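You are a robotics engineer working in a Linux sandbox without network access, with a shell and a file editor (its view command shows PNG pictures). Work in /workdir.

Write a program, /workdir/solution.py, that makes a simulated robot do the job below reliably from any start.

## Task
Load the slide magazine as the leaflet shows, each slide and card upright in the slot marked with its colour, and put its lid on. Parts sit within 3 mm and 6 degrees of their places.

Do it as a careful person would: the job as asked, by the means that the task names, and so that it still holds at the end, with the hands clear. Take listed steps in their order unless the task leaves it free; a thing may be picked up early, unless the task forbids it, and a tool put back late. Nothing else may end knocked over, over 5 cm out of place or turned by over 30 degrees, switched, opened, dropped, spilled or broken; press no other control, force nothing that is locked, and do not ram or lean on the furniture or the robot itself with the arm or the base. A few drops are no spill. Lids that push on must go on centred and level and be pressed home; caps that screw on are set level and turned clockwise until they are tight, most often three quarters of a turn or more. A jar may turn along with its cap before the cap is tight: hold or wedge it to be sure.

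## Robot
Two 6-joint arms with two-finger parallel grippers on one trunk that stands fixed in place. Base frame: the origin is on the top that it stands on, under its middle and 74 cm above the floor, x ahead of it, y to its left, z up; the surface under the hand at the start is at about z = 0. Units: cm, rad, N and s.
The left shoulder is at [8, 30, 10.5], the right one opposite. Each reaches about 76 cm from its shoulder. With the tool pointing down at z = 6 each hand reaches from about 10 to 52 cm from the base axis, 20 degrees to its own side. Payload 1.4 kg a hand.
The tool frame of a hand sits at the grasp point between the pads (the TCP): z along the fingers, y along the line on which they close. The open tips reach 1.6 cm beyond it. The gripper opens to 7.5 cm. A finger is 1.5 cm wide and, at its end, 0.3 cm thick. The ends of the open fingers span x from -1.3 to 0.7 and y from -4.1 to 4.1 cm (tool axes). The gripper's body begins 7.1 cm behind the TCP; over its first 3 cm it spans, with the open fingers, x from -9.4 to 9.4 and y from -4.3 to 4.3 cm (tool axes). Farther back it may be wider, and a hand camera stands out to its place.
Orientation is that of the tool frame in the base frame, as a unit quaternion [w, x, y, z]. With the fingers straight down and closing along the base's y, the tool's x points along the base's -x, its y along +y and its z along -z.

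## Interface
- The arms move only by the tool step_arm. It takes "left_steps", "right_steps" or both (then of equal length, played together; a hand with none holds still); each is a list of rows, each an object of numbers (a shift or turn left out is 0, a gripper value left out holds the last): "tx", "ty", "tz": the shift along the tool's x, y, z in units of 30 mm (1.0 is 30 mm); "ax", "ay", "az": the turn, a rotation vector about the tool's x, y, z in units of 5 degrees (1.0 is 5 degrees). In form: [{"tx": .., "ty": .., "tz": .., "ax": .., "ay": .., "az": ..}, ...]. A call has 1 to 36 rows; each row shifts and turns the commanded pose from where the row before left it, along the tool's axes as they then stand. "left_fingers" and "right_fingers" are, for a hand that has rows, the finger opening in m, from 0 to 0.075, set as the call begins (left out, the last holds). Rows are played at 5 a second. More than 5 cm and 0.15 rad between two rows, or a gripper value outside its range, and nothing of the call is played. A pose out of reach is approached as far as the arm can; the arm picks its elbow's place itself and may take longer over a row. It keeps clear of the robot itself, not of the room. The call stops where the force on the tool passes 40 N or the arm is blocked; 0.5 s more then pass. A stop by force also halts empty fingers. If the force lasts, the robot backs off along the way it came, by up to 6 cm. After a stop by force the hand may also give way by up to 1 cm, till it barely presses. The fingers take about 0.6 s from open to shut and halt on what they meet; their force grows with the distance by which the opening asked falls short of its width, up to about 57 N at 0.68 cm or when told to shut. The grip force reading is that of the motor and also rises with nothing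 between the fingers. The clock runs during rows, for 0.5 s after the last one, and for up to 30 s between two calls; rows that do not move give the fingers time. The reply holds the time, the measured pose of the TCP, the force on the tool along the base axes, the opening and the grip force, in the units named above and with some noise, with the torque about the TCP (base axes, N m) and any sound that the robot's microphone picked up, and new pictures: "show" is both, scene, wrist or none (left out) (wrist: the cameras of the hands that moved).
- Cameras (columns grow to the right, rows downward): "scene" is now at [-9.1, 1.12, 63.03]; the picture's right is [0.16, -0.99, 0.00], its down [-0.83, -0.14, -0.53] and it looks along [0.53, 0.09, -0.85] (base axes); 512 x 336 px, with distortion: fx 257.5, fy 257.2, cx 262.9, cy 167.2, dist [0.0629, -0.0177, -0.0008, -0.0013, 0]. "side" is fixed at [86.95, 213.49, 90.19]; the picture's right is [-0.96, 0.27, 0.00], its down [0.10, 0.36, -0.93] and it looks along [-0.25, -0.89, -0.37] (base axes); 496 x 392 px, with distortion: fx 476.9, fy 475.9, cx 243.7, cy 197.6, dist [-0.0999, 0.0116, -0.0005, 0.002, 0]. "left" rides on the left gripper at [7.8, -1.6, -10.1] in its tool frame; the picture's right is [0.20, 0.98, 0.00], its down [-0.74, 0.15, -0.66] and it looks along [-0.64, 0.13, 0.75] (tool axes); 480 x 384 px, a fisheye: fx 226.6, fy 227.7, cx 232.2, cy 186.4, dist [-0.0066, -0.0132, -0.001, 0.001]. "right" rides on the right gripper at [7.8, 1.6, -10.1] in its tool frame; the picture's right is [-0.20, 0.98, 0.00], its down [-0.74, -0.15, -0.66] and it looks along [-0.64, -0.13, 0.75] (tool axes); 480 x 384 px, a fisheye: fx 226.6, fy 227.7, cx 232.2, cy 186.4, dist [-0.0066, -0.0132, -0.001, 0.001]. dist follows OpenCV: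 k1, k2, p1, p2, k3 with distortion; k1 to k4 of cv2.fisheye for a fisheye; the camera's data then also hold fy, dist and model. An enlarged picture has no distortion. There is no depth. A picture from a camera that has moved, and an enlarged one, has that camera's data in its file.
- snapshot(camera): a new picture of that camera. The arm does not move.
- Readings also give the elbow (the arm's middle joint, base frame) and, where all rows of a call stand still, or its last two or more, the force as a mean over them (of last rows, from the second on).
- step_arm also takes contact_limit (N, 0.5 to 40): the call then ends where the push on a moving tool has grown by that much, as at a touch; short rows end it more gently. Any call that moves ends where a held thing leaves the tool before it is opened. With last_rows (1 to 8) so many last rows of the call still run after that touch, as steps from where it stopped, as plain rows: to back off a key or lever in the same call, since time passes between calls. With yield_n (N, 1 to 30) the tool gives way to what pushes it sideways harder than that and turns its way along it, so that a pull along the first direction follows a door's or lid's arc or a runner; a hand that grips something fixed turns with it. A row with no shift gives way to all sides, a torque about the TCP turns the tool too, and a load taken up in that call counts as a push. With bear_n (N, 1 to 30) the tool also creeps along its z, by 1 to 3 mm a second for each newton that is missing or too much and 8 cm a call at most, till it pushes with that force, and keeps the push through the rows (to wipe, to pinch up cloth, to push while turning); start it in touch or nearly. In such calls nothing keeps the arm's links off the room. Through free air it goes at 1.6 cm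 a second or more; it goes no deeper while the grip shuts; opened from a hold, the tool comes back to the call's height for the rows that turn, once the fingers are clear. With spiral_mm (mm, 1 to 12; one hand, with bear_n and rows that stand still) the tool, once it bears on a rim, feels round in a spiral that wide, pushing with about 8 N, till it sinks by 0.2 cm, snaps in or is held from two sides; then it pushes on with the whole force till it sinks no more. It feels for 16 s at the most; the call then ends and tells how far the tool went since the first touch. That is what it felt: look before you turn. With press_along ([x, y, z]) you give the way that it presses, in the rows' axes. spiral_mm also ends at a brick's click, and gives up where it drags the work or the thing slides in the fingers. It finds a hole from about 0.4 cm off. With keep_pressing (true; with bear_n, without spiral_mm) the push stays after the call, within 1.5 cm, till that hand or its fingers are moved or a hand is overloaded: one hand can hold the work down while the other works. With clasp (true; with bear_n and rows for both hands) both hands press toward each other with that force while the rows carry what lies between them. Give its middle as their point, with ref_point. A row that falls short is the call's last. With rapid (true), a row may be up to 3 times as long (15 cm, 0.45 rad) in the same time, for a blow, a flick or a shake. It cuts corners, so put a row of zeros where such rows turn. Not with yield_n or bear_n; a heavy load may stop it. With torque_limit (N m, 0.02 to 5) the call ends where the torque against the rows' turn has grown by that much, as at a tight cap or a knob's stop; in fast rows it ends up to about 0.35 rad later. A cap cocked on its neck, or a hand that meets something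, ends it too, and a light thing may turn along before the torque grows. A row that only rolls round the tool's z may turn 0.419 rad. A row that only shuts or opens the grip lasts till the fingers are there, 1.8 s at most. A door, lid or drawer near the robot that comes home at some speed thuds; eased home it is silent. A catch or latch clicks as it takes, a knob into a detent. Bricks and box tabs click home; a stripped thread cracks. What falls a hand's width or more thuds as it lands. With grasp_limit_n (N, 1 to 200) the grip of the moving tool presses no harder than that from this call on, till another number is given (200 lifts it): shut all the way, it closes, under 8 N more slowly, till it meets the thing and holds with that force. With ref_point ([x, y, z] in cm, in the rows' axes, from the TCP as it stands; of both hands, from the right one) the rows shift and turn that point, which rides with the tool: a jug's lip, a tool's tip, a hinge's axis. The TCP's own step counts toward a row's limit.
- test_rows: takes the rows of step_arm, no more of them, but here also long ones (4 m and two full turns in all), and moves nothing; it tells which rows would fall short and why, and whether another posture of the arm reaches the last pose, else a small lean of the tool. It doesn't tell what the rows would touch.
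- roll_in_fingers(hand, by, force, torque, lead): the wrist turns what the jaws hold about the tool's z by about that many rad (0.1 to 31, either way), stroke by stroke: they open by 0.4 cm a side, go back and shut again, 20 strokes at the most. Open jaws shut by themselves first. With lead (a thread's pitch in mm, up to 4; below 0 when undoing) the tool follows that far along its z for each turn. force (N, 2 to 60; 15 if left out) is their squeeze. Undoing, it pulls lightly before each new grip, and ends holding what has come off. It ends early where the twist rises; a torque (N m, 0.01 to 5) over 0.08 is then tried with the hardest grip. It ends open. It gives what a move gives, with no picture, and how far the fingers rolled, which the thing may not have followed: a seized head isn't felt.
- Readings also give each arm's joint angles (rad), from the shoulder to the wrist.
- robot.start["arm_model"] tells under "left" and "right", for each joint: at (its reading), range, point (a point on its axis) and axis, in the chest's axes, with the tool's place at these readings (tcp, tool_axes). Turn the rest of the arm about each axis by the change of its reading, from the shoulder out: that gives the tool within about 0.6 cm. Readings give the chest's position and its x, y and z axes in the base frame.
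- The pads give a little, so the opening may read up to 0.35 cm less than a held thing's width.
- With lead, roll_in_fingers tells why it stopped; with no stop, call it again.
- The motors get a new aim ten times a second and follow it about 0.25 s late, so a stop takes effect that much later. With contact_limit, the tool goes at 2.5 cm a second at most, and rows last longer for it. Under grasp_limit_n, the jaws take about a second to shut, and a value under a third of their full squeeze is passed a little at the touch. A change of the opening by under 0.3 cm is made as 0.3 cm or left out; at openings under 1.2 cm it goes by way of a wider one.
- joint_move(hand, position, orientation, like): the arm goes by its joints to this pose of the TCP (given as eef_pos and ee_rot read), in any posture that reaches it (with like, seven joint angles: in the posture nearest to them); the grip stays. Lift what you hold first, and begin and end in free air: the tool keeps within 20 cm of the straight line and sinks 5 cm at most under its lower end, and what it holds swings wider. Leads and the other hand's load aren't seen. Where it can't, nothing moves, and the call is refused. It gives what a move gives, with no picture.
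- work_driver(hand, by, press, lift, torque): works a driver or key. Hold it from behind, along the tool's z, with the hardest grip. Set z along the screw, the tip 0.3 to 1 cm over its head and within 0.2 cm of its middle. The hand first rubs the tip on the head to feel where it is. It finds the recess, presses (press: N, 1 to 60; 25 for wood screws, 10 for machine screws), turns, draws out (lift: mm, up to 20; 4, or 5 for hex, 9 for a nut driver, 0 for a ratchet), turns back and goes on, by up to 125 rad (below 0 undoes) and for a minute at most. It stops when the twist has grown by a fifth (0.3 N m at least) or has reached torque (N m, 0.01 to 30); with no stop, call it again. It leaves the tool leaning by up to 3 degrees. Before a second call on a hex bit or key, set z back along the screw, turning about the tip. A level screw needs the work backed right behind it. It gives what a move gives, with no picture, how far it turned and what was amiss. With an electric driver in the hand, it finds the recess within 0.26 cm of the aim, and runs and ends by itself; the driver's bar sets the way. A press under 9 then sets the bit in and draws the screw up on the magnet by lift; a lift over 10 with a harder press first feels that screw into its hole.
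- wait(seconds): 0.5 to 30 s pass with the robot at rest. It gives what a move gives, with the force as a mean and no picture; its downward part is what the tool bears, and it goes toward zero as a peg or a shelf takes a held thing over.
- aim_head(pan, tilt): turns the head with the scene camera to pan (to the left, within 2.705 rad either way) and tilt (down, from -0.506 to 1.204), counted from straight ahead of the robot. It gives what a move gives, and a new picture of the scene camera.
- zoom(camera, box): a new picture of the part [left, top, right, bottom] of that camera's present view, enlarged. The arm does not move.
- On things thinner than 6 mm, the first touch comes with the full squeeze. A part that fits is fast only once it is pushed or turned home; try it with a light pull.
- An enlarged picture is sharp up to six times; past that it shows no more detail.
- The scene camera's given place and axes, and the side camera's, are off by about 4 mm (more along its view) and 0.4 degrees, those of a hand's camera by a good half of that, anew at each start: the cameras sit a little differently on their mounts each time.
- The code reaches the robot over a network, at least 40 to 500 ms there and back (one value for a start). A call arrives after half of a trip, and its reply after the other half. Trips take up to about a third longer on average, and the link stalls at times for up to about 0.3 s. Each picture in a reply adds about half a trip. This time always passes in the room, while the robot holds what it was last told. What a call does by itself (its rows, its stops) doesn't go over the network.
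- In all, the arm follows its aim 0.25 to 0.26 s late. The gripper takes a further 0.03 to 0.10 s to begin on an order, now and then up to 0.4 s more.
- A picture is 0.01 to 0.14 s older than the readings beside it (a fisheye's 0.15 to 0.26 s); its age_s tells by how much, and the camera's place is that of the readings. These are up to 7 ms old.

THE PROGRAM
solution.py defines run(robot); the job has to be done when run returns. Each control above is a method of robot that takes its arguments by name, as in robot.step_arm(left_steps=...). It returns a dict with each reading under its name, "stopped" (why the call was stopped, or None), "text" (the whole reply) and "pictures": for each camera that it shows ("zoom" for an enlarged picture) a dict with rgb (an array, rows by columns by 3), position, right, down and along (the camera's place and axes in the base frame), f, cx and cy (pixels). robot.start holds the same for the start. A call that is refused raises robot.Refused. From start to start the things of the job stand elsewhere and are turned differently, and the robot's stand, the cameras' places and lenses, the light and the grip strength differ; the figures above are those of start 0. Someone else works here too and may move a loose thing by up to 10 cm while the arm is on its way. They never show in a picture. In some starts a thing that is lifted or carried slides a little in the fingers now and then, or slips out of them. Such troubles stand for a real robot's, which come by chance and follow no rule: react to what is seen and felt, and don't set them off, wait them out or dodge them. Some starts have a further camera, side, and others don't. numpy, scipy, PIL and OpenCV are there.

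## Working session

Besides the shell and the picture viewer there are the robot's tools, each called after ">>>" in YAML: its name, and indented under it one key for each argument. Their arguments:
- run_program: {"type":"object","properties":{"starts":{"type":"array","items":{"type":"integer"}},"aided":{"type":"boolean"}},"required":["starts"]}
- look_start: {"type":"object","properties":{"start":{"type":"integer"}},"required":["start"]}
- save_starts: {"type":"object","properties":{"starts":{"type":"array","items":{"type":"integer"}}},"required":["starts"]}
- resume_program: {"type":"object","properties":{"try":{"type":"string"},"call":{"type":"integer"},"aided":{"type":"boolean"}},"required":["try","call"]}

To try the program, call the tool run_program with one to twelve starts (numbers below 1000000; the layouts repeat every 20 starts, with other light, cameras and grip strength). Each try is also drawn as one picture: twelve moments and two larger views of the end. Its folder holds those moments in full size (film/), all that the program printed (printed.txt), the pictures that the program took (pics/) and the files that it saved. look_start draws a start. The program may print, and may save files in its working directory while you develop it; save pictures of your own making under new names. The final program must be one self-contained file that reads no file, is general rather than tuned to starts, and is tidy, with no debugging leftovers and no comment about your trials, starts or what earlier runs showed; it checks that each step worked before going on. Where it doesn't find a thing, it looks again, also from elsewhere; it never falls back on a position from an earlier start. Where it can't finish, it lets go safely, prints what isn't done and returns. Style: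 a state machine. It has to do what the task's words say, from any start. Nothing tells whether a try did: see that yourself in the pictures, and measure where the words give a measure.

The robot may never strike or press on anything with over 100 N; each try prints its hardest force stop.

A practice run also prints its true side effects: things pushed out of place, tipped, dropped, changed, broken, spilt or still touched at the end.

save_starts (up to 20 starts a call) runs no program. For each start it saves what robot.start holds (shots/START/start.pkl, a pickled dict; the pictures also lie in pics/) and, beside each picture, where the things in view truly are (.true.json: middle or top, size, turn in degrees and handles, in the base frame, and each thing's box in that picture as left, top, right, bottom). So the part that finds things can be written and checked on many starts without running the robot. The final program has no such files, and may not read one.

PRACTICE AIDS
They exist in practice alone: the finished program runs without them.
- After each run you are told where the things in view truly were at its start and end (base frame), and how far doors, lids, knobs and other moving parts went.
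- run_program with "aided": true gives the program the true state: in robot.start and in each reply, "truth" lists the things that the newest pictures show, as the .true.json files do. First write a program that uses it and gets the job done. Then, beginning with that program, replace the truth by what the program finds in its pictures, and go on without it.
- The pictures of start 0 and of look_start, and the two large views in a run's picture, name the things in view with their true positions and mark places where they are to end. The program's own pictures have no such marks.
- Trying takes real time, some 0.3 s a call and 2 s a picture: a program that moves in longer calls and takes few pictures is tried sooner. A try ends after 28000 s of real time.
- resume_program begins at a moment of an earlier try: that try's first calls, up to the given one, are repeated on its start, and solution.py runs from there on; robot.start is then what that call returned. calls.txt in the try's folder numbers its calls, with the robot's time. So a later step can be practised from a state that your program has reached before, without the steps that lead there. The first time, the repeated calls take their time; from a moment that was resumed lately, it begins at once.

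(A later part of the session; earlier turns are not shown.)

>>> run_program:
  starts: [3017,3113,3200,3301,3403,3504,3605,3707,3808,3915,4018,4117]

```text
start 3017: the program ran to its end; ended at 854 s after 431 calls; force stops 0; side effects: none; picture: runs/032_start3017/film.png
truly, at the start (base frame, cm): slide magazine middle [20.0, -20.9, 1.9], turned -138.0 degrees; index card middle [61.3, -46.8, 3.8], turned -16.0 degrees; yellow slide middle [45.9, -42.4, 3.3], turned -16.0 degrees; blue slide middle [53.6, -44.6, 3.3], turned -16.0 degrees; white slide middle [51.6, -37.2, 4.5], turned -16.0 degrees; red slide middle [20.7, 3.5, 4.5], turned -31.0 degrees; teal slide middle [43.9, -35.0, 4.5], turned -16.0 degrees; black slide middle [38.3, -40.2, 3.3], turned -16.0 degrees; index card middle [20.8, -4.2, 3.8], turned -31.0 degrees; orange slide middle [13.9, -0.2, 3.3], turned -31.0 degrees; purple slide middle [59.3, -39.4, 4.5], turned -16.0 degrees; green slide middle [27.7, -8.3, 3.3], turned -31.0 degrees; pink slide middle [34.5, -4.7, 4.5], turned -31.0 degrees; grey slide middle [27.6, -0.6, 4.5], turned -31.0 degrees; brown slide middle [34.6, -12.4, 3.3], turned -31.0 degrees; magazine lid middle [74.1, -30.0, 3.6], turned 86.0 degrees
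truly, at the end (base frame, cm): slide magazine middle [20.0, -20.9, 1.9], turned -138.0 degrees; index card middle [61.3, -46.8, 3.8], turned -16.0 degrees; yellow slide middle [45.9, -42.4, 3.3], turned -16.0 degrees; blue slide middle [53.6, -44.6, 3.3], turned -16.0 degrees; white slide middle [21.0, -23.2, 7.4], turned -127.0 degrees; red slide middle [19.1, -20.0, 4.1], turned 42.0 degrees; teal slide middle [19.7, -20.5, 4.1], turned -138.0 degrees; black slide middle [20.2, -21.2, 4.1], turned 42.0 degrees; index card middle [20.7, -21.8, 4.6], turned 42.0 degrees; orange slide middle [21.2, -22.4, 4.1], turned 42.0 degrees; purple slide middle [21.8, -23.0, 4.1], turned 42.0 degrees; green slide middle [22.4, -23.5, 4.1], turned -138.0 degrees; pink slide middle [22.8, -24.1, 4.1], turned -138.0 degrees; grey slide middle [23.4, -24.8, 4.1], turned -138.0 degrees; brown slide middle [23.9, -25.4, 4.1], turned 42.0 degrees; magazine lid middle [74.1, -30.0, 3.6], turned 86.0 degrees
Trouble: the white slide has landed on the slides
Trouble: the right arm was stopped: stopped in row 12 (right hand): the held thing left the tool; the commanded pose is now the measured one
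Trouble: the white slide stands beside its seat
Trouble: the white slide can't be brought to its place
Trouble: the white slide can't be brought to its place
Trouble: the white slide can't be brought to its place
Trouble: the white slide can't be brought to its place
Trouble: the white slide can't be brought to its place
Trouble: the white slide can't be brought to its place
Trouble: the white slide can't be brought to its place
Trouble: the white slide can't be brought to its place
Trouble: the white slide can't be brought to its place
Trouble: the white slide can't be brought to its place
Trouble: the white slide can't be brought to its place
Trouble: the white slide can't be brought to its place
Trouble: the white slide can't be brought to its place
Trouble: the white slide can't be brought to its place
Trouble: the white slide can't be brought to its place
Trouble: the white slide can't be brought to its place
Trouble: the white slide can't be brought to its place
Not in place: white slide, blue slide, yellow slide, card, lid

start 3113: the program ran to its end; ended at 925 s after 498 calls; force stops 0; side effects: none; picture: runs/032_start3113/film.png
truly, at the start (base frame, cm): slide magazine middle [13.7, -5.4, 1.9], turned 178.0 degrees; index card middle [25.8, -40.4, 3.8], turned -89.0 degrees; yellow slide middle [25.4, -24.4, 3.3], turned -89.0 degrees; blue slide middle [25.6, -32.4, 3.3], turned -89.0 degrees; white slide middle [32.1, -28.3, 4.5], turned -89.0 degrees; red slide middle [37.0, 25.8, 4.5], turned -111.0 degrees; teal slide middle [31.9, -20.3, 4.5], turned -89.0 degrees; black slide middle [25.2, -16.4, 3.3], turned -89.0 degrees; index card middle [29.4, 24.5, 3.8], turned -111.0 degrees; orange slide middle [32.3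, 31.9, 3.3], turned -111.0 degrees; purple slide middle [32.3, -36.3, 4.5], turned -89.0 degrees; green slide middle [26.5, 17.0, 3.3], turned -111.0 degrees; pink slide middle [31.2, 10.9, 4.5], turned -111.0 degrees; grey slide middle [34.1, 18.3, 4.5], turned -111.0 degrees; brown slide middle [23.6, 9.5, 3.3], turned -111.0 degrees; magazine lid middle [49.8, -41.4, 3.6], turned -84.0 degrees
truly, at the end (base frame, cm): slide magazine middle [13.7, -5.4, 1.9], turned 178.0 degrees; index card middle [13.8, -1.0, 4.6], turned -2.0 degrees; yellow slide middle [13.8, -1.8, 4.1], turned 178.0 degrees; blue slide middle [13.7, -2.5, 4.1], turned -2.0 degrees; white slide middle [13.7, -3.4, 4.1], turned -2.0 degrees; red slide middle [13.7, -4.1, 4.1], turned 178.0 degrees; teal slide middle [13.7, -5.0, 4.1], turned 178.0 degrees; black slide middle [13.7, -5.7, 4.1], turned -2.0 degrees; index card middle [13.7, -6.5, 4.6], turned 178.0 degrees; orange slide middle [13.6, -7.3, 4.1], turned 178.0 degrees; purple slide middle [13.6, -8.1, 4.1], turned -2.0 degrees; green slide middle [13.5, -8.9, 4.1], turned 178.0 degrees; pink slide middle [13.6, -9.7, 4.1], turned 178.0 degrees; grey slide middle [13.6, -10.5, 4.1], turned 178.0 degrees; brown slide middle [13.5, -11.3, 4.1], turned 178.0 degrees; magazine lid middle [13.7, -6.2, 6.2], turned -2.0 degrees
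Trouble: the pink slide doesn't go in
The magazine is loaded and its lid is on.

start 3200: the program ran to its end; ended at 1105 s after 520 calls; force stops 0; side effects: none; picture: runs/032_start3200/film.png
truly, at the start (base frame, cm): slide magazine middle [36.6, 18.8, 1.9], turned -133.0 degrees; index card middle [11.4, -4.8, 3.8], turned -136.0 degrees; yellow slide middle [23.0, 6.2, 3.3], turned -136.0 degrees; blue slide middle [17.2, 0.7, 3.3], turned -136.0 degrees; white slide middle [24.6, -1.3, 4.5], turned -136.0 degrees; red slide middle [65.6, 32.6, 4.5], turned -151.0 degrees; teal slide middle [30.4, 4.2, 4.5], turned -136.0 degrees; black slide middle [28.7, 11.8, 3.3], turned -136.0 degrees; index card middle [58.9, 36.5, 3.8], turned -151.0 degrees; orange slide middle [65.9, 40.3, 3.3], turned -151.0 degrees; purple slide middle [18.8, -6.8, 4.5], turned -136.0 degrees; green slide middle [51.9, 32.6, 3.3], turned -151.0 degrees; pink slide middle [51.6, 24.9, 4.5], turned -151.0 degrees; grey slide middle [58.6, 28.8, 4.5], turned -151.0 degrees; brown slide middle [44.9, 28.7, 3.3], turned -151.0 degrees; magazine lid middle [29.6, -13.2, 3.6], turned 132.0 degrees
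truly, at the end (base frame, cm): slide magazine middle [36.7, 18.7, 1.9], turned -133.0 degrees; index card middle [11.6, -5.0, 3.8], turned -136.0 degrees; yellow slide middle [23.1, 3.2, 1.8], turned 128.0 degrees; blue slide middle [34.6, 20.7, 4.1], turned 47.0 degrees; white slide middle [35.2, 20.2, 4.1], turned 47.0 degrees; red slide middle [35.7, 19.6, 4.1], turned -133.0 degrees; teal slide middle [36.3, 19.0, 4.1], turned -133.0 degrees; black slide middle [36.9, 18.5, 4.1], turned -133.0 degrees; index card middle [37.5, 18.0, 4.6], turned -133.0 degrees; orange slide middle [38.0, 17.4, 4.1], turned -133.0 degrees; purple slide middle [38.7, 16.9, 4.1], turned 47.0 degrees; green slide middle [39.2, 16.3, 4.1], turned -133.0 degrees; pink slide middle [39.8, 15.8, 4.1], turned -133.0 degrees; grey slide middle [40.4, 15.2, 4.1], turned -133.0 degrees; brown slide middle [40.9, 14.6, 4.1], turned -133.0 degrees; magazine lid middle [29.6, -13.2, 3.6], turned 132.0 degrees
Trouble: the left arm was stopped: stopped in row 5 (left hand): the held thing left the tool; the commanded pose is now the measured one
Trouble: the yellow slide isn't where it was
Trouble: the yellow slide isn't where it was
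Trouble: the yellow slide isn't where it was
Trouble: the yellow slide isn't where it was
Trouble: the yellow slide isn't where it was
Trouble: the yellow slide isn't where it was
Trouble: the yellow slide isn't where it was
Trouble: the yellow slide isn't where it was
Trouble: the yellow slide isn't where it was
Trouble: the yellow slide isn't where it was
Trouble: the yellow slide isn't where it was
Trouble: the yellow slide isn't where it was
Trouble: the yellow slide isn't where it was
Trouble: the yellow slide isn't where it was
Trouble: the yellow slide isn't where it was
Trouble: the yellow slide isn't where it was
Trouble: the fingers missed the yellow slide
Trouble: the yellow slide isn't where it was
Trouble: the yellow slide isn't where it was
Not in place: yellow slide, card, lid

start 3301: the program ran to its end; ended at 773 s after 405 calls; force stops 0; side effects: none; picture: runs/032_start3301/film.png
truly, at the start (base frame, cm): slide magazine middle [32.6, 24.2, 1.9], turned 40.0 degrees; index card middle [6.9, -4.9, 3.8], turned -139.0 degrees; yellow slide middle [18.9, 5.6, 3.3], turned -139.0 degrees; blue slide middle [12.9, 0.3, 3.3], turned -139.0 degrees; white slide middle [20.3, -2.0, 4.5], turned -139.0 degrees; red slide middle [67.6, 36.7, 4.5], turned -130.0 degrees; teal slide middle [26.3, 3.3, 4.5], turned -139.0 degrees; black slide middle [24.9, 10.9, 3.3], turned -139.0 degrees; index card middle [60.0, 37.9, 3.8], turned -130.0 degrees; orange slide middle [65.2, 44.0, 3.3], turned -130.0 degrees; purple slide middle [14.3, -7.3, 4.5], turned -139.0 degrees; green slide middle [54.9, 31.8, 3.3], turned -130.0 degrees; pink slide middle [57.4, 24.5, 4.5], turned -130.0 degrees; grey slide middle [62.5, 30.6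, 4.5], turned -130.0 degrees; brown slide middle [49.7, 25.6, 3.3], turned -130.0 degrees; magazine lid middle [29.2, -14.4, 3.6], turned 41.0 degrees
truly, at the end (base frame, cm): slide magazine middle [32.6, 24.2, 1.9], turned 40.0 degrees; index card middle [31.9, 25.0, 4.6], turned 40.0 degrees; yellow slide middle [35.0, 21.4, 4.1], turned 40.0 degrees; blue slide middle [34.4, 22.0, 4.1], turned 40.0 degrees; white slide middle [33.9, 22.6, 4.1], turned 40.0 degrees; red slide middle [33.4, 23.2, 4.1], turned -140.0 degrees; teal slide middle [32.9, 23.9, 4.1], turned 40.0 degrees; black slide middle [32.4, 24.5, 4.1], turned -140.0 degrees; index card middle [35.5, 20.8, 4.6], turned -140.0 degrees; orange slide middle [31.4, 25.7, 4.1], turned -140.0 degrees; purple slide middle [30.8, 26.3, 4.1], turned 40.0 degrees; green slide middle [30.4, 26.9, 4.1], turned -140.0 degrees; pink slide middle [29.9, 27.5, 4.1], turned -140.0 degrees; grey slide middle [29.3, 28.1, 4.1], turned -140.0 degrees; brown slide middle [28.7, 28.7, 4.1], turned -140.0 degrees; magazine lid middle [32.2, 24.8, 6.2], turned 40.0 degrees
The magazine is loaded and its lid is on.

start 3403: the program ran to its end; ended at 929 s after 410 calls; force stops 0; side effects: none; picture: runs/032_start3403/film.png
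truly, at the start (base frame, cm): slide magazine middle [41.3, 15.3, 1.9], turned -135.0 degrees; index card middle [10.9, -4.1, 3.8], turned -128.0 degrees; yellow slide middle [20.7, 8.5, 3.3], turned -128.0 degrees; blue slide middle [15.8, 2.2, 3.3], turned -128.0 degrees; white slide middle [23.5, 1.3, 4.5], turned -128.0 degrees; red slide middle [60.8, 39.5, 4.5], turned -146.0 degrees; teal slide middle [28.4, 7.6, 4.5], turned -128.0 degrees; black slide middle [25.6, 14.9, 3.3], turned -128.0 degrees; index card middle [53.7, 42.7, 3.8], turned -146.0 degrees; orange slide middle [60.3, 47.2, 3.3], turned -146.0 degrees; purple slide middle [18.6, -5.0, 4.5], turned -128.0 degrees; green slide middle [47.1, 38.2, 3.3], turned -146.0 degrees; pink slide middle [47.5, 30.5, 4.5], turned -146.0 degrees; grey slide middle [54.1, 35.0, 4.5], turned -146.0 degrees; brown slide middle [40.5, 33.7, 3.3], turned -146.0 degrees; magazine lid middle [33.2, -12.9, 3.6], turned -160.0 degrees
truly, at the end (base frame, cm): slide magazine middle [41.3, 15.3, 1.9], turned -135.0 degrees; index card middle [38.1, 18.4, 4.6], turned 45.0 degrees; yellow slide middle [38.7, 17.9, 4.1], turned 45.0 degrees; blue slide middle [39.2, 17.3, 4.1], turned 45.0 degrees; white slide middle [39.8, 16.7, 4.1], turned 45.0 degrees; red slide middle [40.4, 16.2, 4.1], turned -135.0 degrees; teal slide middle [40.9, 15.6, 4.1], turned 45.0 degrees; black slide middle [41.5, 15.0, 4.1], turned -135.0 degrees; index card middle [42.1, 14.5, 4.6], turned -135.0 degrees; orange slide middle [42.7, 14.0, 4.1], turned -135.0 degrees; purple slide middle [43.3, 13.4, 4.1], turned 45.0 degrees; green slide middle [43.8, 12.8, 4.1], turned -135.0 degrees; pink slide middle [44.4, 12.3, 4.1],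 turned -135.0 degrees; grey slide middle [44.9, 11.6, 4.1], turned -135.0 degrees; brown slide middle [45.5, 11.1, 4.1], turned -135.0 degrees; magazine lid middle [41.9, 14.8, 6.2], turned -135.0 degrees
The magazine is loaded and its lid is on.

start 3504: the program ran to its end; ended at 785 s after 412 calls; force stops 0; side effects: none; picture: runs/032_start3504/film.png
truly, at the start (base frame, cm): slide magazine middle [30.3, -26.6, 1.9], turned -37.0 degrees; index card middle [55.5, -55.8, 3.8], turned -35.0 degrees; yellow slide middle [42.4, -46.5, 3.3], turned -35.0 degrees; blue slide middle [49.0, -51.2, 3.3], turned -35.0 degrees; white slide middle [49.5, -43.5, 4.5], turned -35.0 degrees; red slide middle [13.8, 7.4, 4.5], turned -38.0 degrees; teal slide middle [43.0, -38.8, 4.5], turned -35.0 degrees; black slide middle [35.9, -41.9, 3.3], turned -35.0 degrees; index card middle [12.9, -0.3, 3.8], turned -38.0 degrees; orange slide middle [6.6, 4.6, 3.3], turned -38.0 degrees; purple slide middle [56.0, -48.1, 4.5], turned -35.0 degrees; green slide middle [19.3, -5.2, 3.3], turned -38.0 degrees; pink slide middle [26.5, -2.4, 4.5], turned -38.0 degrees; grey slide middle [20.1, 2.5, 4.5], turned -38.0 degrees; brown slide middle [25.6, -10.1, 3.3], turned -38.0 degrees; magazine lid middle [62.9, -34.3, 3.6], turned 98.0 degrees
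truly, at the end (base frame, cm): slide magazine middle [30.3, -26.6, 1.9], turned -37.0 degrees; index card middle [27.6, -30.1, 4.6], turned -37.0 degrees; yellow slide middle [28.1, -29.5, 4.1], turned -37.0 degrees; blue slide middle [28.6, -28.8, 4.1], turned -38.0 degrees; white slide middle [29.1, -28.2, 4.1], turned -37.0 degrees; red slide middle [29.5, -27.5, 4.1], turned 143.0 degrees; teal slide middle [30.0, -26.9, 4.1], turned -37.0 degrees; black slide middle [30.5, -26.3, 4.1], turned -37.0 degrees; index card middle [31.0, -25.7, 4.6], turned 143.0 degrees; orange slide middle [31.5, -25.0, 4.1], turned 143.0 degrees; purple slide middle [31.9, -24.4, 4.1], turned -37.0 degrees; green slide middle [32.4, -23.8, 4.1], turned 143.0 degrees; pink slide middle [32.9, -23.1, 4.1], turned 143.0 degrees; grey slide middle [33.4, -22.5, 4.1], turned 143.0 degrees; brown slide middle [33.9, -21.8, 4.1], turned -37.0 degrees; magazine lid middle [30.8, -26.0, 6.2], turned 143.0 degrees
The magazine is loaded and its lid is on.

start 3605: the program ran to its end; ended at 771 s after 416 calls; force stops 0; side effects: none; picture: runs/032_start3605/film.png
truly, at the start (base frame, cm): slide magazine middle [34.8, -21.5, 1.9], turned -38.0 degrees; index card middle [55.0, -56.6, 3.8], turned -46.0 degrees; yellow slide middle [43.9, -45.1, 3.3], turned -46.0 degrees; blue slide middle [49.5, -50.9, 3.3], turned -46.0 degrees; white slide middle [51.5, -43.4, 4.5], turned -46.0 degrees; red slide middle [16.3, 5.3, 4.5], turned -38.0 degrees; teal slide middle [45.9, -37.7, 4.5], turned -46.0 degrees; black slide middle [38.4, -39.4, 3.3], turned -46.0 degrees; index card middle [15.4, -2.4, 3.8], turned -38.0 degrees; orange slide middle [9.1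, 2.6, 3.3], turned -38.0 degrees; purple slide middle [57.0, -49.2, 4.5], turned -46.0 degrees; green slide middle [21.7, -7.3, 3.3], turned -38.0 degrees; pink slide middle [28.9, -4.6, 4.5], turned -38.0 degrees; grey slide middle [22.6, 0.4, 4.5], turned -38.0 degrees; brown slide middle [28.0, -12.2, 3.3], turned -38.0 degrees; magazine lid middle [66.1, -38.8, 3.6], turned 30.0 degrees
truly, at the end (base frame, cm): slide magazine middle [34.8, -21.5, 1.9], turned -39.0 degrees; index card middle [35.5, -20.6, 4.6], turned -39.0 degrees; yellow slide middle [32.4, -24.3, 4.1], turned -39.0 degrees; blue slide middle [33.0, -23.7, 4.1], turned -39.0 degrees; white slide middle [33.5, -23.1, 4.1], turned -39.0 degrees; red slide middle [33.9, -22.4, 4.1], turned 141.0 degrees; teal slide middle [34.4, -21.8, 4.1], turned -39.0 degrees; black slide middle [35.0, -21.2, 4.1], turned -39.0 degrees; index card middle [32.0, -24.9, 4.6], turned 141.0 degrees; orange slide middle [36.0, -20.0, 4.1], turned 141.0 degrees; purple slide middle [36.5, -19.4, 4.1], turned -39.0 degrees; green slide middle [36.9, -18.7, 4.1], turned 141.0 degrees; pink slide middle [37.5, -18.1, 4.1], turned -39.0 degrees; grey slide middle [38.0, -17.4, 4.1], turned 141.0 degrees; brown slide middle [38.5, -16.8, 4.1], turned -39.0 degrees; magazine lid middle [35.2, -20.8, 6.2], turned -39.0 degrees
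The magazine is loaded and its lid is on.

start 3707: the program ran to its end; ended at 823 s after 441 calls; force stops 0; side effects: none; picture: runs/032_start3707/film.png
truly, at the start (base frame, cm): slide magazine middle [37.3, -20.7, 1.9], turned -48.0 degrees; index card middle [60.5, -48.9, 3.8], turned -38.0 degrees; yellow slide middle [47.9, -39.0, 3.3], turned -38.0 degrees; blue slide middle [54.2, -44.0, 3.3], turned -38.0 degrees; white slide middle [55.2, -36.3, 4.5], turned -38.0 degrees; red slide middle [13.4, 8.1, 4.5], turned -34.0 degrees; teal slide middle [48.9, -31.4, 4.5], turned -38.0 degrees; black slide middle [41.6, -34.1, 3.3], turned -38.0 degrees; index card middle [13.1, 0.4, 3.8], turned -34.0 degrees; orange slide middle [6.4, 4.8, 3.3], turned -34.0 degrees; purple slide middle [61.4, -41.3, 4.5], turned -38.0 degrees; green slide middle [19.7, -4.1, 3.3], turned -34.0 degrees; pink slide middle [26.7, -0.9, 4.5], turned -34.0 degrees; grey slide middle [20.1, 3.6, 4.5], turned -34.0 degrees; brown slide middle [26.4, -8.6, 3.3], turned -34.0 degrees; magazine lid middle [64.6, -32.1, 3.6], turned 47.0 degrees
truly, at the end (base frame, cm): slide magazine middle [37.3, -20.7, 1.9], turned -49.0 degrees; index card middle [38.2, -20.0, 4.6], turned -48.0 degrees; yellow slide middle [34.5, -23.1, 4.1], turned -49.0 degrees; blue slide middle [35.2, -22.7, 4.1], turned -49.0 degrees; white slide middle [35.7, -22.0, 4.1], turned -49.0 degrees; red slide middle [36.3, -21.5, 4.1], turned 131.0 degrees; teal slide middle [36.9, -21.0, 4.1], turned -49.0 degrees; black slide middle [37.6, -20.5, 4.1], turned -49.0 degrees; index card middle [33.9, -23.6, 4.6], turned 131.0 degrees; orange slide middle [38.8, -19.5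, 4.1], turned 131.0 degrees; purple slide middle [39.3, -18.9, 4.1], turned -49.0 degrees; green slide middle [40.0, -18.4, 4.1], turned 131.0 degrees; pink slide middle [40.5, -17.8, 4.1], turned -49.0 degrees; grey slide middle [41.1, -17.3, 4.1], turned 131.0 degrees; brown slide middle [41.8, -16.8, 4.1], turned -49.0 degrees; magazine lid middle [37.8, -20.2, 6.2], turned 132.0 degrees
The magazine is loaded and its lid is on.

start 3808: the program ran to its end; ended at 829 s after 444 calls; force stops 0; side effects: none; picture: runs/032_start3808/film.png
truly, at the start (base frame, cm): slide magazine middle [41.4, 16.8, 1.9], turned -136.0 degrees; index card middle [12.2, -6.4, 3.8], turned -126.0 degrees; yellow slide middle [21.7, 6.5, 3.3], turned -126.0 degrees; blue slide middle [17.0, 0.1, 3.3], turned -126.0 degrees; white slide middle [24.7, -0.6, 4.5], turned -126.0 degrees; red slide middle [62.1, 46.2, 4.5], turned -116.0 degrees; teal slide middle [29.4, 5.8, 4.5], turned -126.0 degrees; black slide middle [26.5, 13.0, 3.3], turned -126.0 degrees; index card middle [54.4, 45.4, 3.8], turned -116.0 degrees; orange slide middle [57.9, 52.6, 3.3], turned -116.0 degrees; purple slide middle [19.9, -7.1, 4.5], turned -126.0 degrees; green slide middle [51.0, 38.2, 3.3], turned -116.0 degrees; pink slide middle [55.2, 31.7, 4.5], turned -116.0 degrees; grey slide middle [58.6, 39.0, 4.5], turned -116.0 degrees; brown slide middle [47.5, 31.0, 3.3], turned -116.0 degrees; magazine lid middle [36.8, -15.4, 3.6], turned -155.0 degrees
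truly, at the end (base frame, cm): slide magazine middle [41.4, 16.8, 1.9], turned -136.0 degrees; index card middle [42.2, 16.0, 4.6], turned 44.0 degrees; yellow slide middle [38.8, 19.4, 4.1], turned 44.0 degrees; blue slide middle [39.5, 18.9, 4.1], turned 44.0 degrees; white slide middle [40.0, 18.3, 4.1], turned 44.0 degrees; red slide middle [40.6, 17.7, 4.1], turned -136.0 degrees; teal slide middle [41.1, 17.1, 4.1], turned 44.0 degrees; black slide middle [41.7, 16.5, 4.1], turned 44.0 degrees; index card middle [38.4, 20.0, 4.6], turned -136.0 degrees; orange slide middle [42.8, 15.4, 4.1], turned -136.0 degrees; purple slide middle [43.4, 14.9, 4.1], turned 44.0 degrees; green slide middle [43.8, 14.2, 4.1], turned -136.0 degrees; pink slide middle [44.4, 13.7, 4.1], turned -136.0 degrees; grey slide middle [45.0, 13.1, 4.1], turned -136.0 degrees; brown slide middle [45.5, 12.4, 4.1], turned -136.0 degrees; magazine lid middle [41.9, 16.3, 6.2], turned -136.0 degrees
The magazine is loaded and its lid is on.

start 3915: the program ran to its end; ended at 909 s after 505 calls; force stops 0; side effects: none; picture: runs/032_start3915/film.png
truly, at the start (base frame, cm): slide magazine middle [39.7, 16.4, 1.9], turned -142.0 degrees; index card middle [10.8, -9.5, 3.8], turned -123.0 degrees; yellow slide middle [19.5, 4.0, 3.3], turned -123.0 degrees; blue slide middle [15.1, -2.8, 3.3], turned -123.0 degrees; white slide middle [22.9, -3.0, 4.5], turned -123.0 degrees; red slide middle [61.9, 42.8, 4.5], turned -121.0 degrees; teal slide middle [27.2, 3.8, 4.5], turned -123.0 degrees; black slide middle [23.8, 10.7, 3.3], turned -123.0 degrees; index card middle [54.2, 42.7, 3.8], turned -121.0 degrees; orange slide middle [58.3, 49.6, 3.3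], turned -121.0 degrees; purple slide middle [18.5, -9.7, 4.5], turned -123.0 degrees; green slide middle [50.0, 35.9, 3.3], turned -121.0 degrees; pink slide middle [53.6, 29.1, 4.5], turned -121.0 degrees; grey slide middle [57.8, 35.9, 4.5], turned -121.0 degrees; brown slide middle [45.9, 29.0, 3.3], turned -121.0 degrees; magazine lid middle [31.9, -12.4, 3.6], turned -150.0 degrees
truly, at the end (base frame, cm): slide magazine middle [39.7, 16.4, 1.9], turned -142.0 degrees; index card middle [40.4, 15.5, 4.6], turned 38.0 degrees; yellow slide middle [37.4, 19.3, 4.1], turned 38.0 degrees; blue slide middle [37.8, 18.6, 4.1], turned 38.0 degrees; white slide middle [38.4, 18.0, 4.1], turned 38.0 degrees; red slide middle [38.9, 17.4, 4.1], turned -142.0 degrees; teal slide middle [39.4, 16.8, 4.1], turned 38.0 degrees; black slide middle [39.8, 16.1, 4.1], turned 38.0 degrees; index card middle [36.9, 19.8, 4.6], turned -142.0 degrees; orange slide middle [40.9, 14.9, 4.1], turned -142.0 degrees; purple slide middle [41.4, 14.3, 4.1], turned 38.0 degrees; green slide middle [41.9, 13.6, 4.1], turned -142.0 degrees; pink slide middle [42.4, 13.0, 4.1], turned -142.0 degrees; grey slide middle [42.9, 12.4, 4.1], turned -142.0 degrees; brown slide middle [43.3, 11.7, 4.1], turned -142.0 degrees; magazine lid middle [40.2, 15.9, 6.2], turned -142.0 degrees
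Trouble: the teal slide doesn't go in
The magazine is loaded and its lid is on.

start 4018: the program ran to its end; ended at 878 s after 416 calls; force stops 0; side effects: none; picture: runs/032_start4018/film.png
truly, at the start (base frame, cm): slide magazine middle [35.2, 13.1, 1.9], turned -137.0 degrees; index card middle [4.2, -7.8, 3.8], turned -134.0 degrees; yellow slide middle [15.3, 3.7, 3.3], turned -134.0 degrees; blue slide middle [9.7, -2.0, 3.3], turned -134.0 degrees; white slide middle [17.3, -3.7, 4.5], turned -134.0 degrees; red slide middle [54.5, 44.5, 4.5], turned -126.0 degrees; teal slide middle [22.8, 2.1, 4.5], turned -134.0 degrees; black slide middle [20.8, 9.5, 3.3], turned -134.0 degrees; index card middle [46.8, 45.1, 3.8], turned -126.0 degrees; orange slide middle [51.4, 51.6, 3.3], turned -126.0 degrees; purple slide middle [11.8, -9.5, 4.5], turned -134.0 degrees; green slide middle [42.1, 38.6, 3.3], turned -126.0 degrees; pink slide middle [45.1, 31.5, 4.5], turned -126.0 degrees; grey slide middle [49.8, 38.0, 4.5], turned -126.0 degrees; brown slide middle [37.4, 32.1, 3.3], turned -126.0 degrees; magazine lid middle [24.7, -15.4, 3.6], turned 79.0 degrees
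truly, at the end (base frame, cm): slide magazine middle [35.2, 13.1, 1.9], turned -137.0 degrees; index card middle [32.2, 16.4, 4.6], turned 43.0 degrees; yellow slide middle [32.7, 15.8, 4.1], turned 43.0 degrees; blue slide middle [33.3, 15.2, 4.1], turned 43.0 degrees; white slide middle [33.8, 14.5, 4.1], turned 43.0 degrees; red slide middle [34.3, 14.0, 4.1], turned -137.0 degrees; teal slide middle [34.9, 13.5, 4.1], turned 43.0 degrees; black slide middle [35.4, 12.8, 4.1], turned 43.0 degrees; index card middle [36.0, 12.3, 4.6], turned -137.0 degrees; orange slide middle [36.6, 11.7, 4.1], turned -137.0 degrees; purple slide middle [37.1, 11.1, 4.1], turned 43.0 degrees; green slide middle [37.7, 10.6, 4.1], turned -137.0 degrees; pink slide middle [38.2, 9.9, 4.1], turned -137.0 degrees; grey slide middle [38.8, 9.4, 4.1], turned -137.0 degrees; brown slide middle [39.2, 8.7, 4.1], turned -137.0 degrees; magazine lid middle [35.8, 12.6, 6.2], turned 43.0 degrees
The magazine is loaded and its lid is on.

start 4117: the program ran to its end; ended at 2320 s after 1416 calls; force stops 0; side effects: none; picture: runs/032_start4117/film.png
truly, at the start (base frame, cm): slide magazine middle [20.0, -20.9, 1.9], turned -138.0 degrees; index card middle [61.3, -46.8, 3.8], turned -16.0 degrees; yellow slide middle [45.9, -42.4, 3.3], turned -16.0 degrees; blue slide middle [53.6, -44.6, 3.3], turned -16.0 degrees; white slide middle [51.6, -37.2, 4.5], turned -16.0 degrees; red slide middle [20.7, 3.5, 4.5], turned -31.0 degrees; teal slide middle [43.9, -35.0, 4.5], turned -16.0 degrees; black slide middle [38.3, -40.2, 3.3], turned -16.0 degrees; index card middle [20.8, -4.2, 3.8], turned -31.0 degrees; orange slide middle [13.9, -0.2, 3.3],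 turned -31.0 degrees; purple slide middle [59.3, -39.4, 4.5], turned -16.0 degrees; green slide middle [27.7, -8.3, 3.3], turned -31.0 degrees; pink slide middle [34.5, -4.7, 4.5], turned -31.0 degrees; grey slide middle [27.6, -0.6, 4.5], turned -31.0 degrees; brown slide middle [34.6, -12.4, 3.3], turned -31.0 degrees; magazine lid middle [74.1, -30.0, 3.6], turned 86.0 degrees
truly, at the end (base frame, cm): slide magazine middle [20.0, -20.9, 1.9], turned -138.0 degrees; index card middle [17.1, -17.6, 4.6], turned 42.0 degrees; yellow slide middle [17.6, -18.2, 4.1], turned 42.0 degrees; blue slide middle [18.1, -18.8, 4.1], turned 42.0 degrees; white slide middle [18.5, -19.4, 4.1], turned -138.0 degrees; red slide middle [19.1, -20.0, 4.1], turned 42.0 degrees; teal slide middle [19.7, -20.5, 4.1], turned 42.0 degrees; black slide middle [20.2, -21.2, 4.1], turned 42.0 degrees; index card middle [20.8, -21.8, 4.6], turned 42.0 degrees; orange slide middle [21.2, -22.4, 4.1], turned 42.0 degrees; purple slide middle [21.9, -22.9, 4.1], turned 42.0 degrees; green slide middle [22.3, -23.6, 4.1], turned -138.0 degrees; pink slide middle [22.9, -24.2, 4.1], turned -138.0 degrees; grey slide middle [23.4, -24.8, 4.1], turned -138.0 degrees; brown slide middle [24.0, -25.3, 4.1], turned 42.0 degrees; magazine lid middle [31.0, -31.6, 4.4], turned 31.0 degrees
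Trouble: the right arm was stopped: stopped in row 8 (right hand): the held thing left the tool; the commanded pose is now the measured one
Trouble: the lid isn't in sight
Trouble: the lid isn't in sight
Trouble: the lid isn't in sight
Trouble: the lid isn't in sight
Trouble: the lid isn't in sight
Trouble: the lid isn't in sight
Trouble: the lid isn't in sight
Trouble: the lid isn't in sight
Trouble: the lid isn't in sight
Trouble: the lid isn't in sight
Trouble: the lid isn't in sight
Trouble: the lid isn't in sight
Trouble: the lid isn't in sight
Trouble: the lid isn't in sight
Trouble: the lid isn't in sight
Trouble: the lid isn't in sight
Trouble: the lid isn't in sight
Trouble: the lid isn't in sight
Trouble: the lid isn't in sight
Trouble: the lid isn't in sight
Trouble: the lid isn't in sight
Trouble: the lid isn't in sight
Not in place: lid
```

```bash
cd /workdir/runs; grep -n "PRINT\|STOPPED\|SOUND" 032_start3200/log.txt | head -8; echo; n=$(grep -n "STOPPED" 032_start3200/log.txt | head -1 | cut -d: -f1); sed -n "$((n-22)),$((n+30))p" 032_start3200/log.txt | cut -c1-220
```

```text
500:[325 607s] STOPPED step_arm stopped in row 5 (left hand): the held thing left the tool; the commanded pose is now the measured one
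501:[325 607s] PRINT Trouble: the left arm was stopped: stopped in row 5 (left hand): the held thing left the tool; the commanded pose is now the measured one
522:[336 631s] PRINT Trouble: the yellow slide isn't where it was
540:[345 654s] PRINT Trouble: the yellow slide isn't where it was
561:[355 682s] PRINT Trouble: the yellow slide isn't where it was
582:[366 709s] PRINT Trouble: the yellow slide isn't where it was
600:[375 731s] PRINT Trouble: the yellow slide isn't where it was
624:[385 756s] PRINT Trouble: the yellow slide isn't where it was

[312 577s]   #290 W magazine s=0.79 c=0.80 n=128 d=[ 0.03 -0.03  0.01  0.01  0.04  0.01] sd=[1.2  1.2  0.05] x2=0
[312 577s] RELEASE left blue op=0.23 off=[-0.03 -0.02  1.11  0.93  0.31  0.82]
[314 582s] INSPECT left blue op=0.85 off=[0. 0. 0. 0. 0. 0.]
[314 582s]     route 0.0s len 0.14/0.14 floor [1.7 1.7] 1.7 things 2.0
[316 584s]   #291   magazine s=0.82 c=0.85 n=126 d=[0.03 0.04 0.02 0.08 0.01 0.08] sd=[0.11 0.12 0.05] x2=0
[316 584s]   #292 W magazine s=0.82 c=0.85 n=126 d=[0.03 0.04 0.02 0.08 0.01 0.09] sd=[1.21 1.21 0.05] x2=0
[317 584s]   #293   blue     s=0.72 c=0.59 n=19 d=[ 0.03 -0.    0.    0.17  0.32 -0.06] sd=[0.07 0.06 0.05] x2=0
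[317 584s]   #294 W blue     s=0.73 c=0.60 n=19 d=[ 0.01 -0.01 -0.01  0.08  0.84 -0.01] sd=[0.17 0.21 0.6 ] x2=0
[317 584s] CHOOSE left blue op=0.85 off=[ 0.02 -0.    0.    0.16  0.27 -0.04] DONE
[317 584s] APPROACH left yellow op=0.85 grip=[ -0.34   0.     3.13   0.   165.    -0.  ] cost=0.94 q=[ 0.9   0.13  1.91  1.08  1.31 -1.48]
[317 584s]     route 0.1s len 2.88/2.84 floor [1.8 0.4] 0.4 things 2.1
[319 593s]   #295   rack     s=0.71 c=0.91 n=135 d=[ 0.02 -0.08  0.01 -0.15  0.08 -0.1 ] sd=[0.13 0.14 0.06] x2=1
[319 593s]   #296 W rack     s=0.72 c=0.91 n=135 d=[ 0.   -0.09  0.02 -0.16  0.09 -0.12] sd=[1.21 1.21 0.06] x2=1
[319 593s]   #297   yellow   s=0.84 c=0.56 n=27 d=[-0.   -0.    0.01 -0.21 -0.06 -0.09] sd=[0.17 0.06 0.04] x2=0
[321 598s]   #298   rack     s=0.66 c=0.86 n=92 d=[-0.02  0.11  0.02  0.04  0.09  0.44] sd=[0.11 0.1  0.05] x2=2
[321 598s]   #299 W rack     s=0.66 c=0.85 n=93 d=[-0.02  0.11  0.02  0.    0.09  0.54] sd=[1.2  1.2  0.05] x2=0
[321 598s]   #300   yellow   s=0.75 c=0.62 n=28 d=[ 0.02 -0.01  0.01 -0.05  0.04  0.01] sd=[0.08 0.05 0.04] x2=0
[321 598s] GRASP left yellow op=2.45
[324 605s]   #301   yellow   s=0.88 c=0.82 n=23 d=[-0.01  0.01 -0.01 -0.01 -0.47 -0.09] sd=[0.11 0.03 0.09] x2=1
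[324 605s]   #302 W yellow   s=0.87 c=0.82 n=23 d=[-0.05  0.    0.06 -0.04 -0.78 -0.01] sd=[0.41 0.03 0.36] x2=0
[324 605s] CARRY left yellow op=0.23 off=[-18.41  -2.32   6.4    0.67  -0.71 176.21]
[324 605s]     route 0.1s len 2.74/2.70 floor [-0.   0.2] -0.0 things 2.4
[325 607s] STOPPED step_arm stopped in row 5 (left hand): the held thing left the tool; the commanded pose is now the measured one
[325 607s] PRINT Trouble: the left arm was stopped: stopped in row 5 (left hand): the held thing left the tool; the commanded pose is now the measured one
[325 607s] RECOVER left yellow op=0.0 off=[ -16.08   -2.11    8.64   -1.39   -1.47 -162.48]
[327 609s]     route 0.0s len 1.63/1.63 floor [ 6.2 11.1] 6.2 things 8.3
[328 615s] SEARCH left yellow op=1.0
[329 615s]   #303   magazine s=0.80 c=0.96 n=140 d=[0.   0.01 0.02 0.07 0.   0.09] sd=[0.12 0.11 0.07] x2=0
[329 615s]   #304 W magazine s=0.80 c=0.96 n=140 d=[0.   0.   0.02 0.05 0.01 0.14] sd=[1.21 1.21 0.07] x2=0
[330 615s]   #305   rack     s=0.61 c=0.61 n=223 d=[ 0.02  0.08 -0.01 -0.02 -0.05 -0.31] sd=[0.11 0.11 0.08] x2=2
[330 615s]   #306 W rack     s=0.61 c=0.61 n=223 d=[ 0.02  0.08 -0.01 -0.03 -0.07 -0.37] sd=[1.2  1.2  0.08] x2=0
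[331 615s]   #307   rack     s=0.67 c=0.55 n=223 d=[ 0.05 -0.04 -0.    0.01 -0.01 -0.05] sd=[0.11 0.13 0.06] x2=0
[331 615s]   #308 W rack     s=0.67 c=0.55 n=223 d=[ 0.07 -0.04  0.01  0.01 -0.02 -0.05] sd=[1.2  1.21 0.07] x2=0
[332 615s]   #309   lid      s=0.65 c=0.97 n=133 d=[ 1.    1.23  0.04  0.06 -0.08 -0.63] sd=[1.21 1.24 0.09] x2=2
[332 615s]   #310 W lid      s=0.65 c=0.97 n=133 d=[ 1.    1.23  0.04  0.06 -0.08 -0.63] sd=[1.7  1.72 0.09] x2=1
[332 615s] CHOOSE left yellow op=1.0
[332 615s] APPROACH left yellow op=1.0 grip=[  0.2    0.     3.1  179.32   0.   -15.69] cost=1.07 q=[0.88 0.14 1.9  1.11 1.74 1.64]
[332 615s]     route 0.0s len 2.04/2.04 floor [11.   0.3] 0.3 things 2.6
[334 627s]   #311   rack     s=0.43 c=0.40 n=122 d=[ 0.16 -0.07 -0.   -0.06 -0.13 -0.14] sd=[0.13 0.14 0.06] x2=2
[334 627s]   #312 W rack     s=0.44 c=0.42 n=122 d=[ 0.29 -0.07  0.03  0.05  0.05 -0.16] sd=[1.21 1.21 0.06] x2=0
[334 627s]   #313   yellow   s=0.67 c=0.80 n=26 d=[-1.24  0.25  0.01 -4.75 -0.49  0.14] sd=[0.37 0.09 0.06] x2=22
[336 631s]   #314   rack     s=0.35 c=0.33 n=74 d=[ 0.11  0.07 -0.03 -0.06 -0.21 -0.07] sd=[0.12 0.11 0.06] x2=3
[336 631s]   #315 W rack     s=0.16 c=0.56 n=67 d=[ 0.07 -1.4  -0.   -0.    0.02 -8.64] sd=[1.21 1.2  0.06] x2=3
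[336 631s]   #316   yellow   s=0.31 c=0.58 n=27 d=[-0.01  0.18  0.01 -0.21 -0.01 -0.18] sd=[0.13 0.11 0.07] x2=3
[336 631s] PRINT Trouble: the yellow slide isn't where it was
[336 631s] RECOVER left yellow op=2.4
[338 636s]     route 0.0s len 2.00/2.00 floor [ 0.9 11.1] 0.9 things 3.1
[339 640s] SEARCH left yellow op=2.4
[340 640s]   #317   magazine s=0.81 c=0.96 n=140 d=[ 0.   -0.    0.01  0.04  0.01  0.03] sd=[0.05 0.04 0.05] x2=0
[340 640s]   #318 W magazine s=0.81 c=0.96 n=140 d=[ 0.01 -0.    0.01  0.03  0.02  0.06] sd=[1.2  1.2  0.05] x2=0
[341 640s]   #319   rack     s=0.60 c=0.57 n=226 d=[-0.04  0.02 -0.   -0.04 -0.05 -0.06] sd=[0.11 0.11 0.06] x2=0
[341 640s]   #320 W rack     s=0.60 c=0.57 n=226 d=[-0.04  0.02 -0.01 -0.04 -0.06 -0.06] sd=[1.21 1.2  0.06] x2=0
[342 640s]   #321   rack     s=0.67 c=0.55 n=223 d=[ 0.01 -0.    0.    0.01 -0.01 -0.03] sd=[0.07 0.04 0.05] x2=0
```

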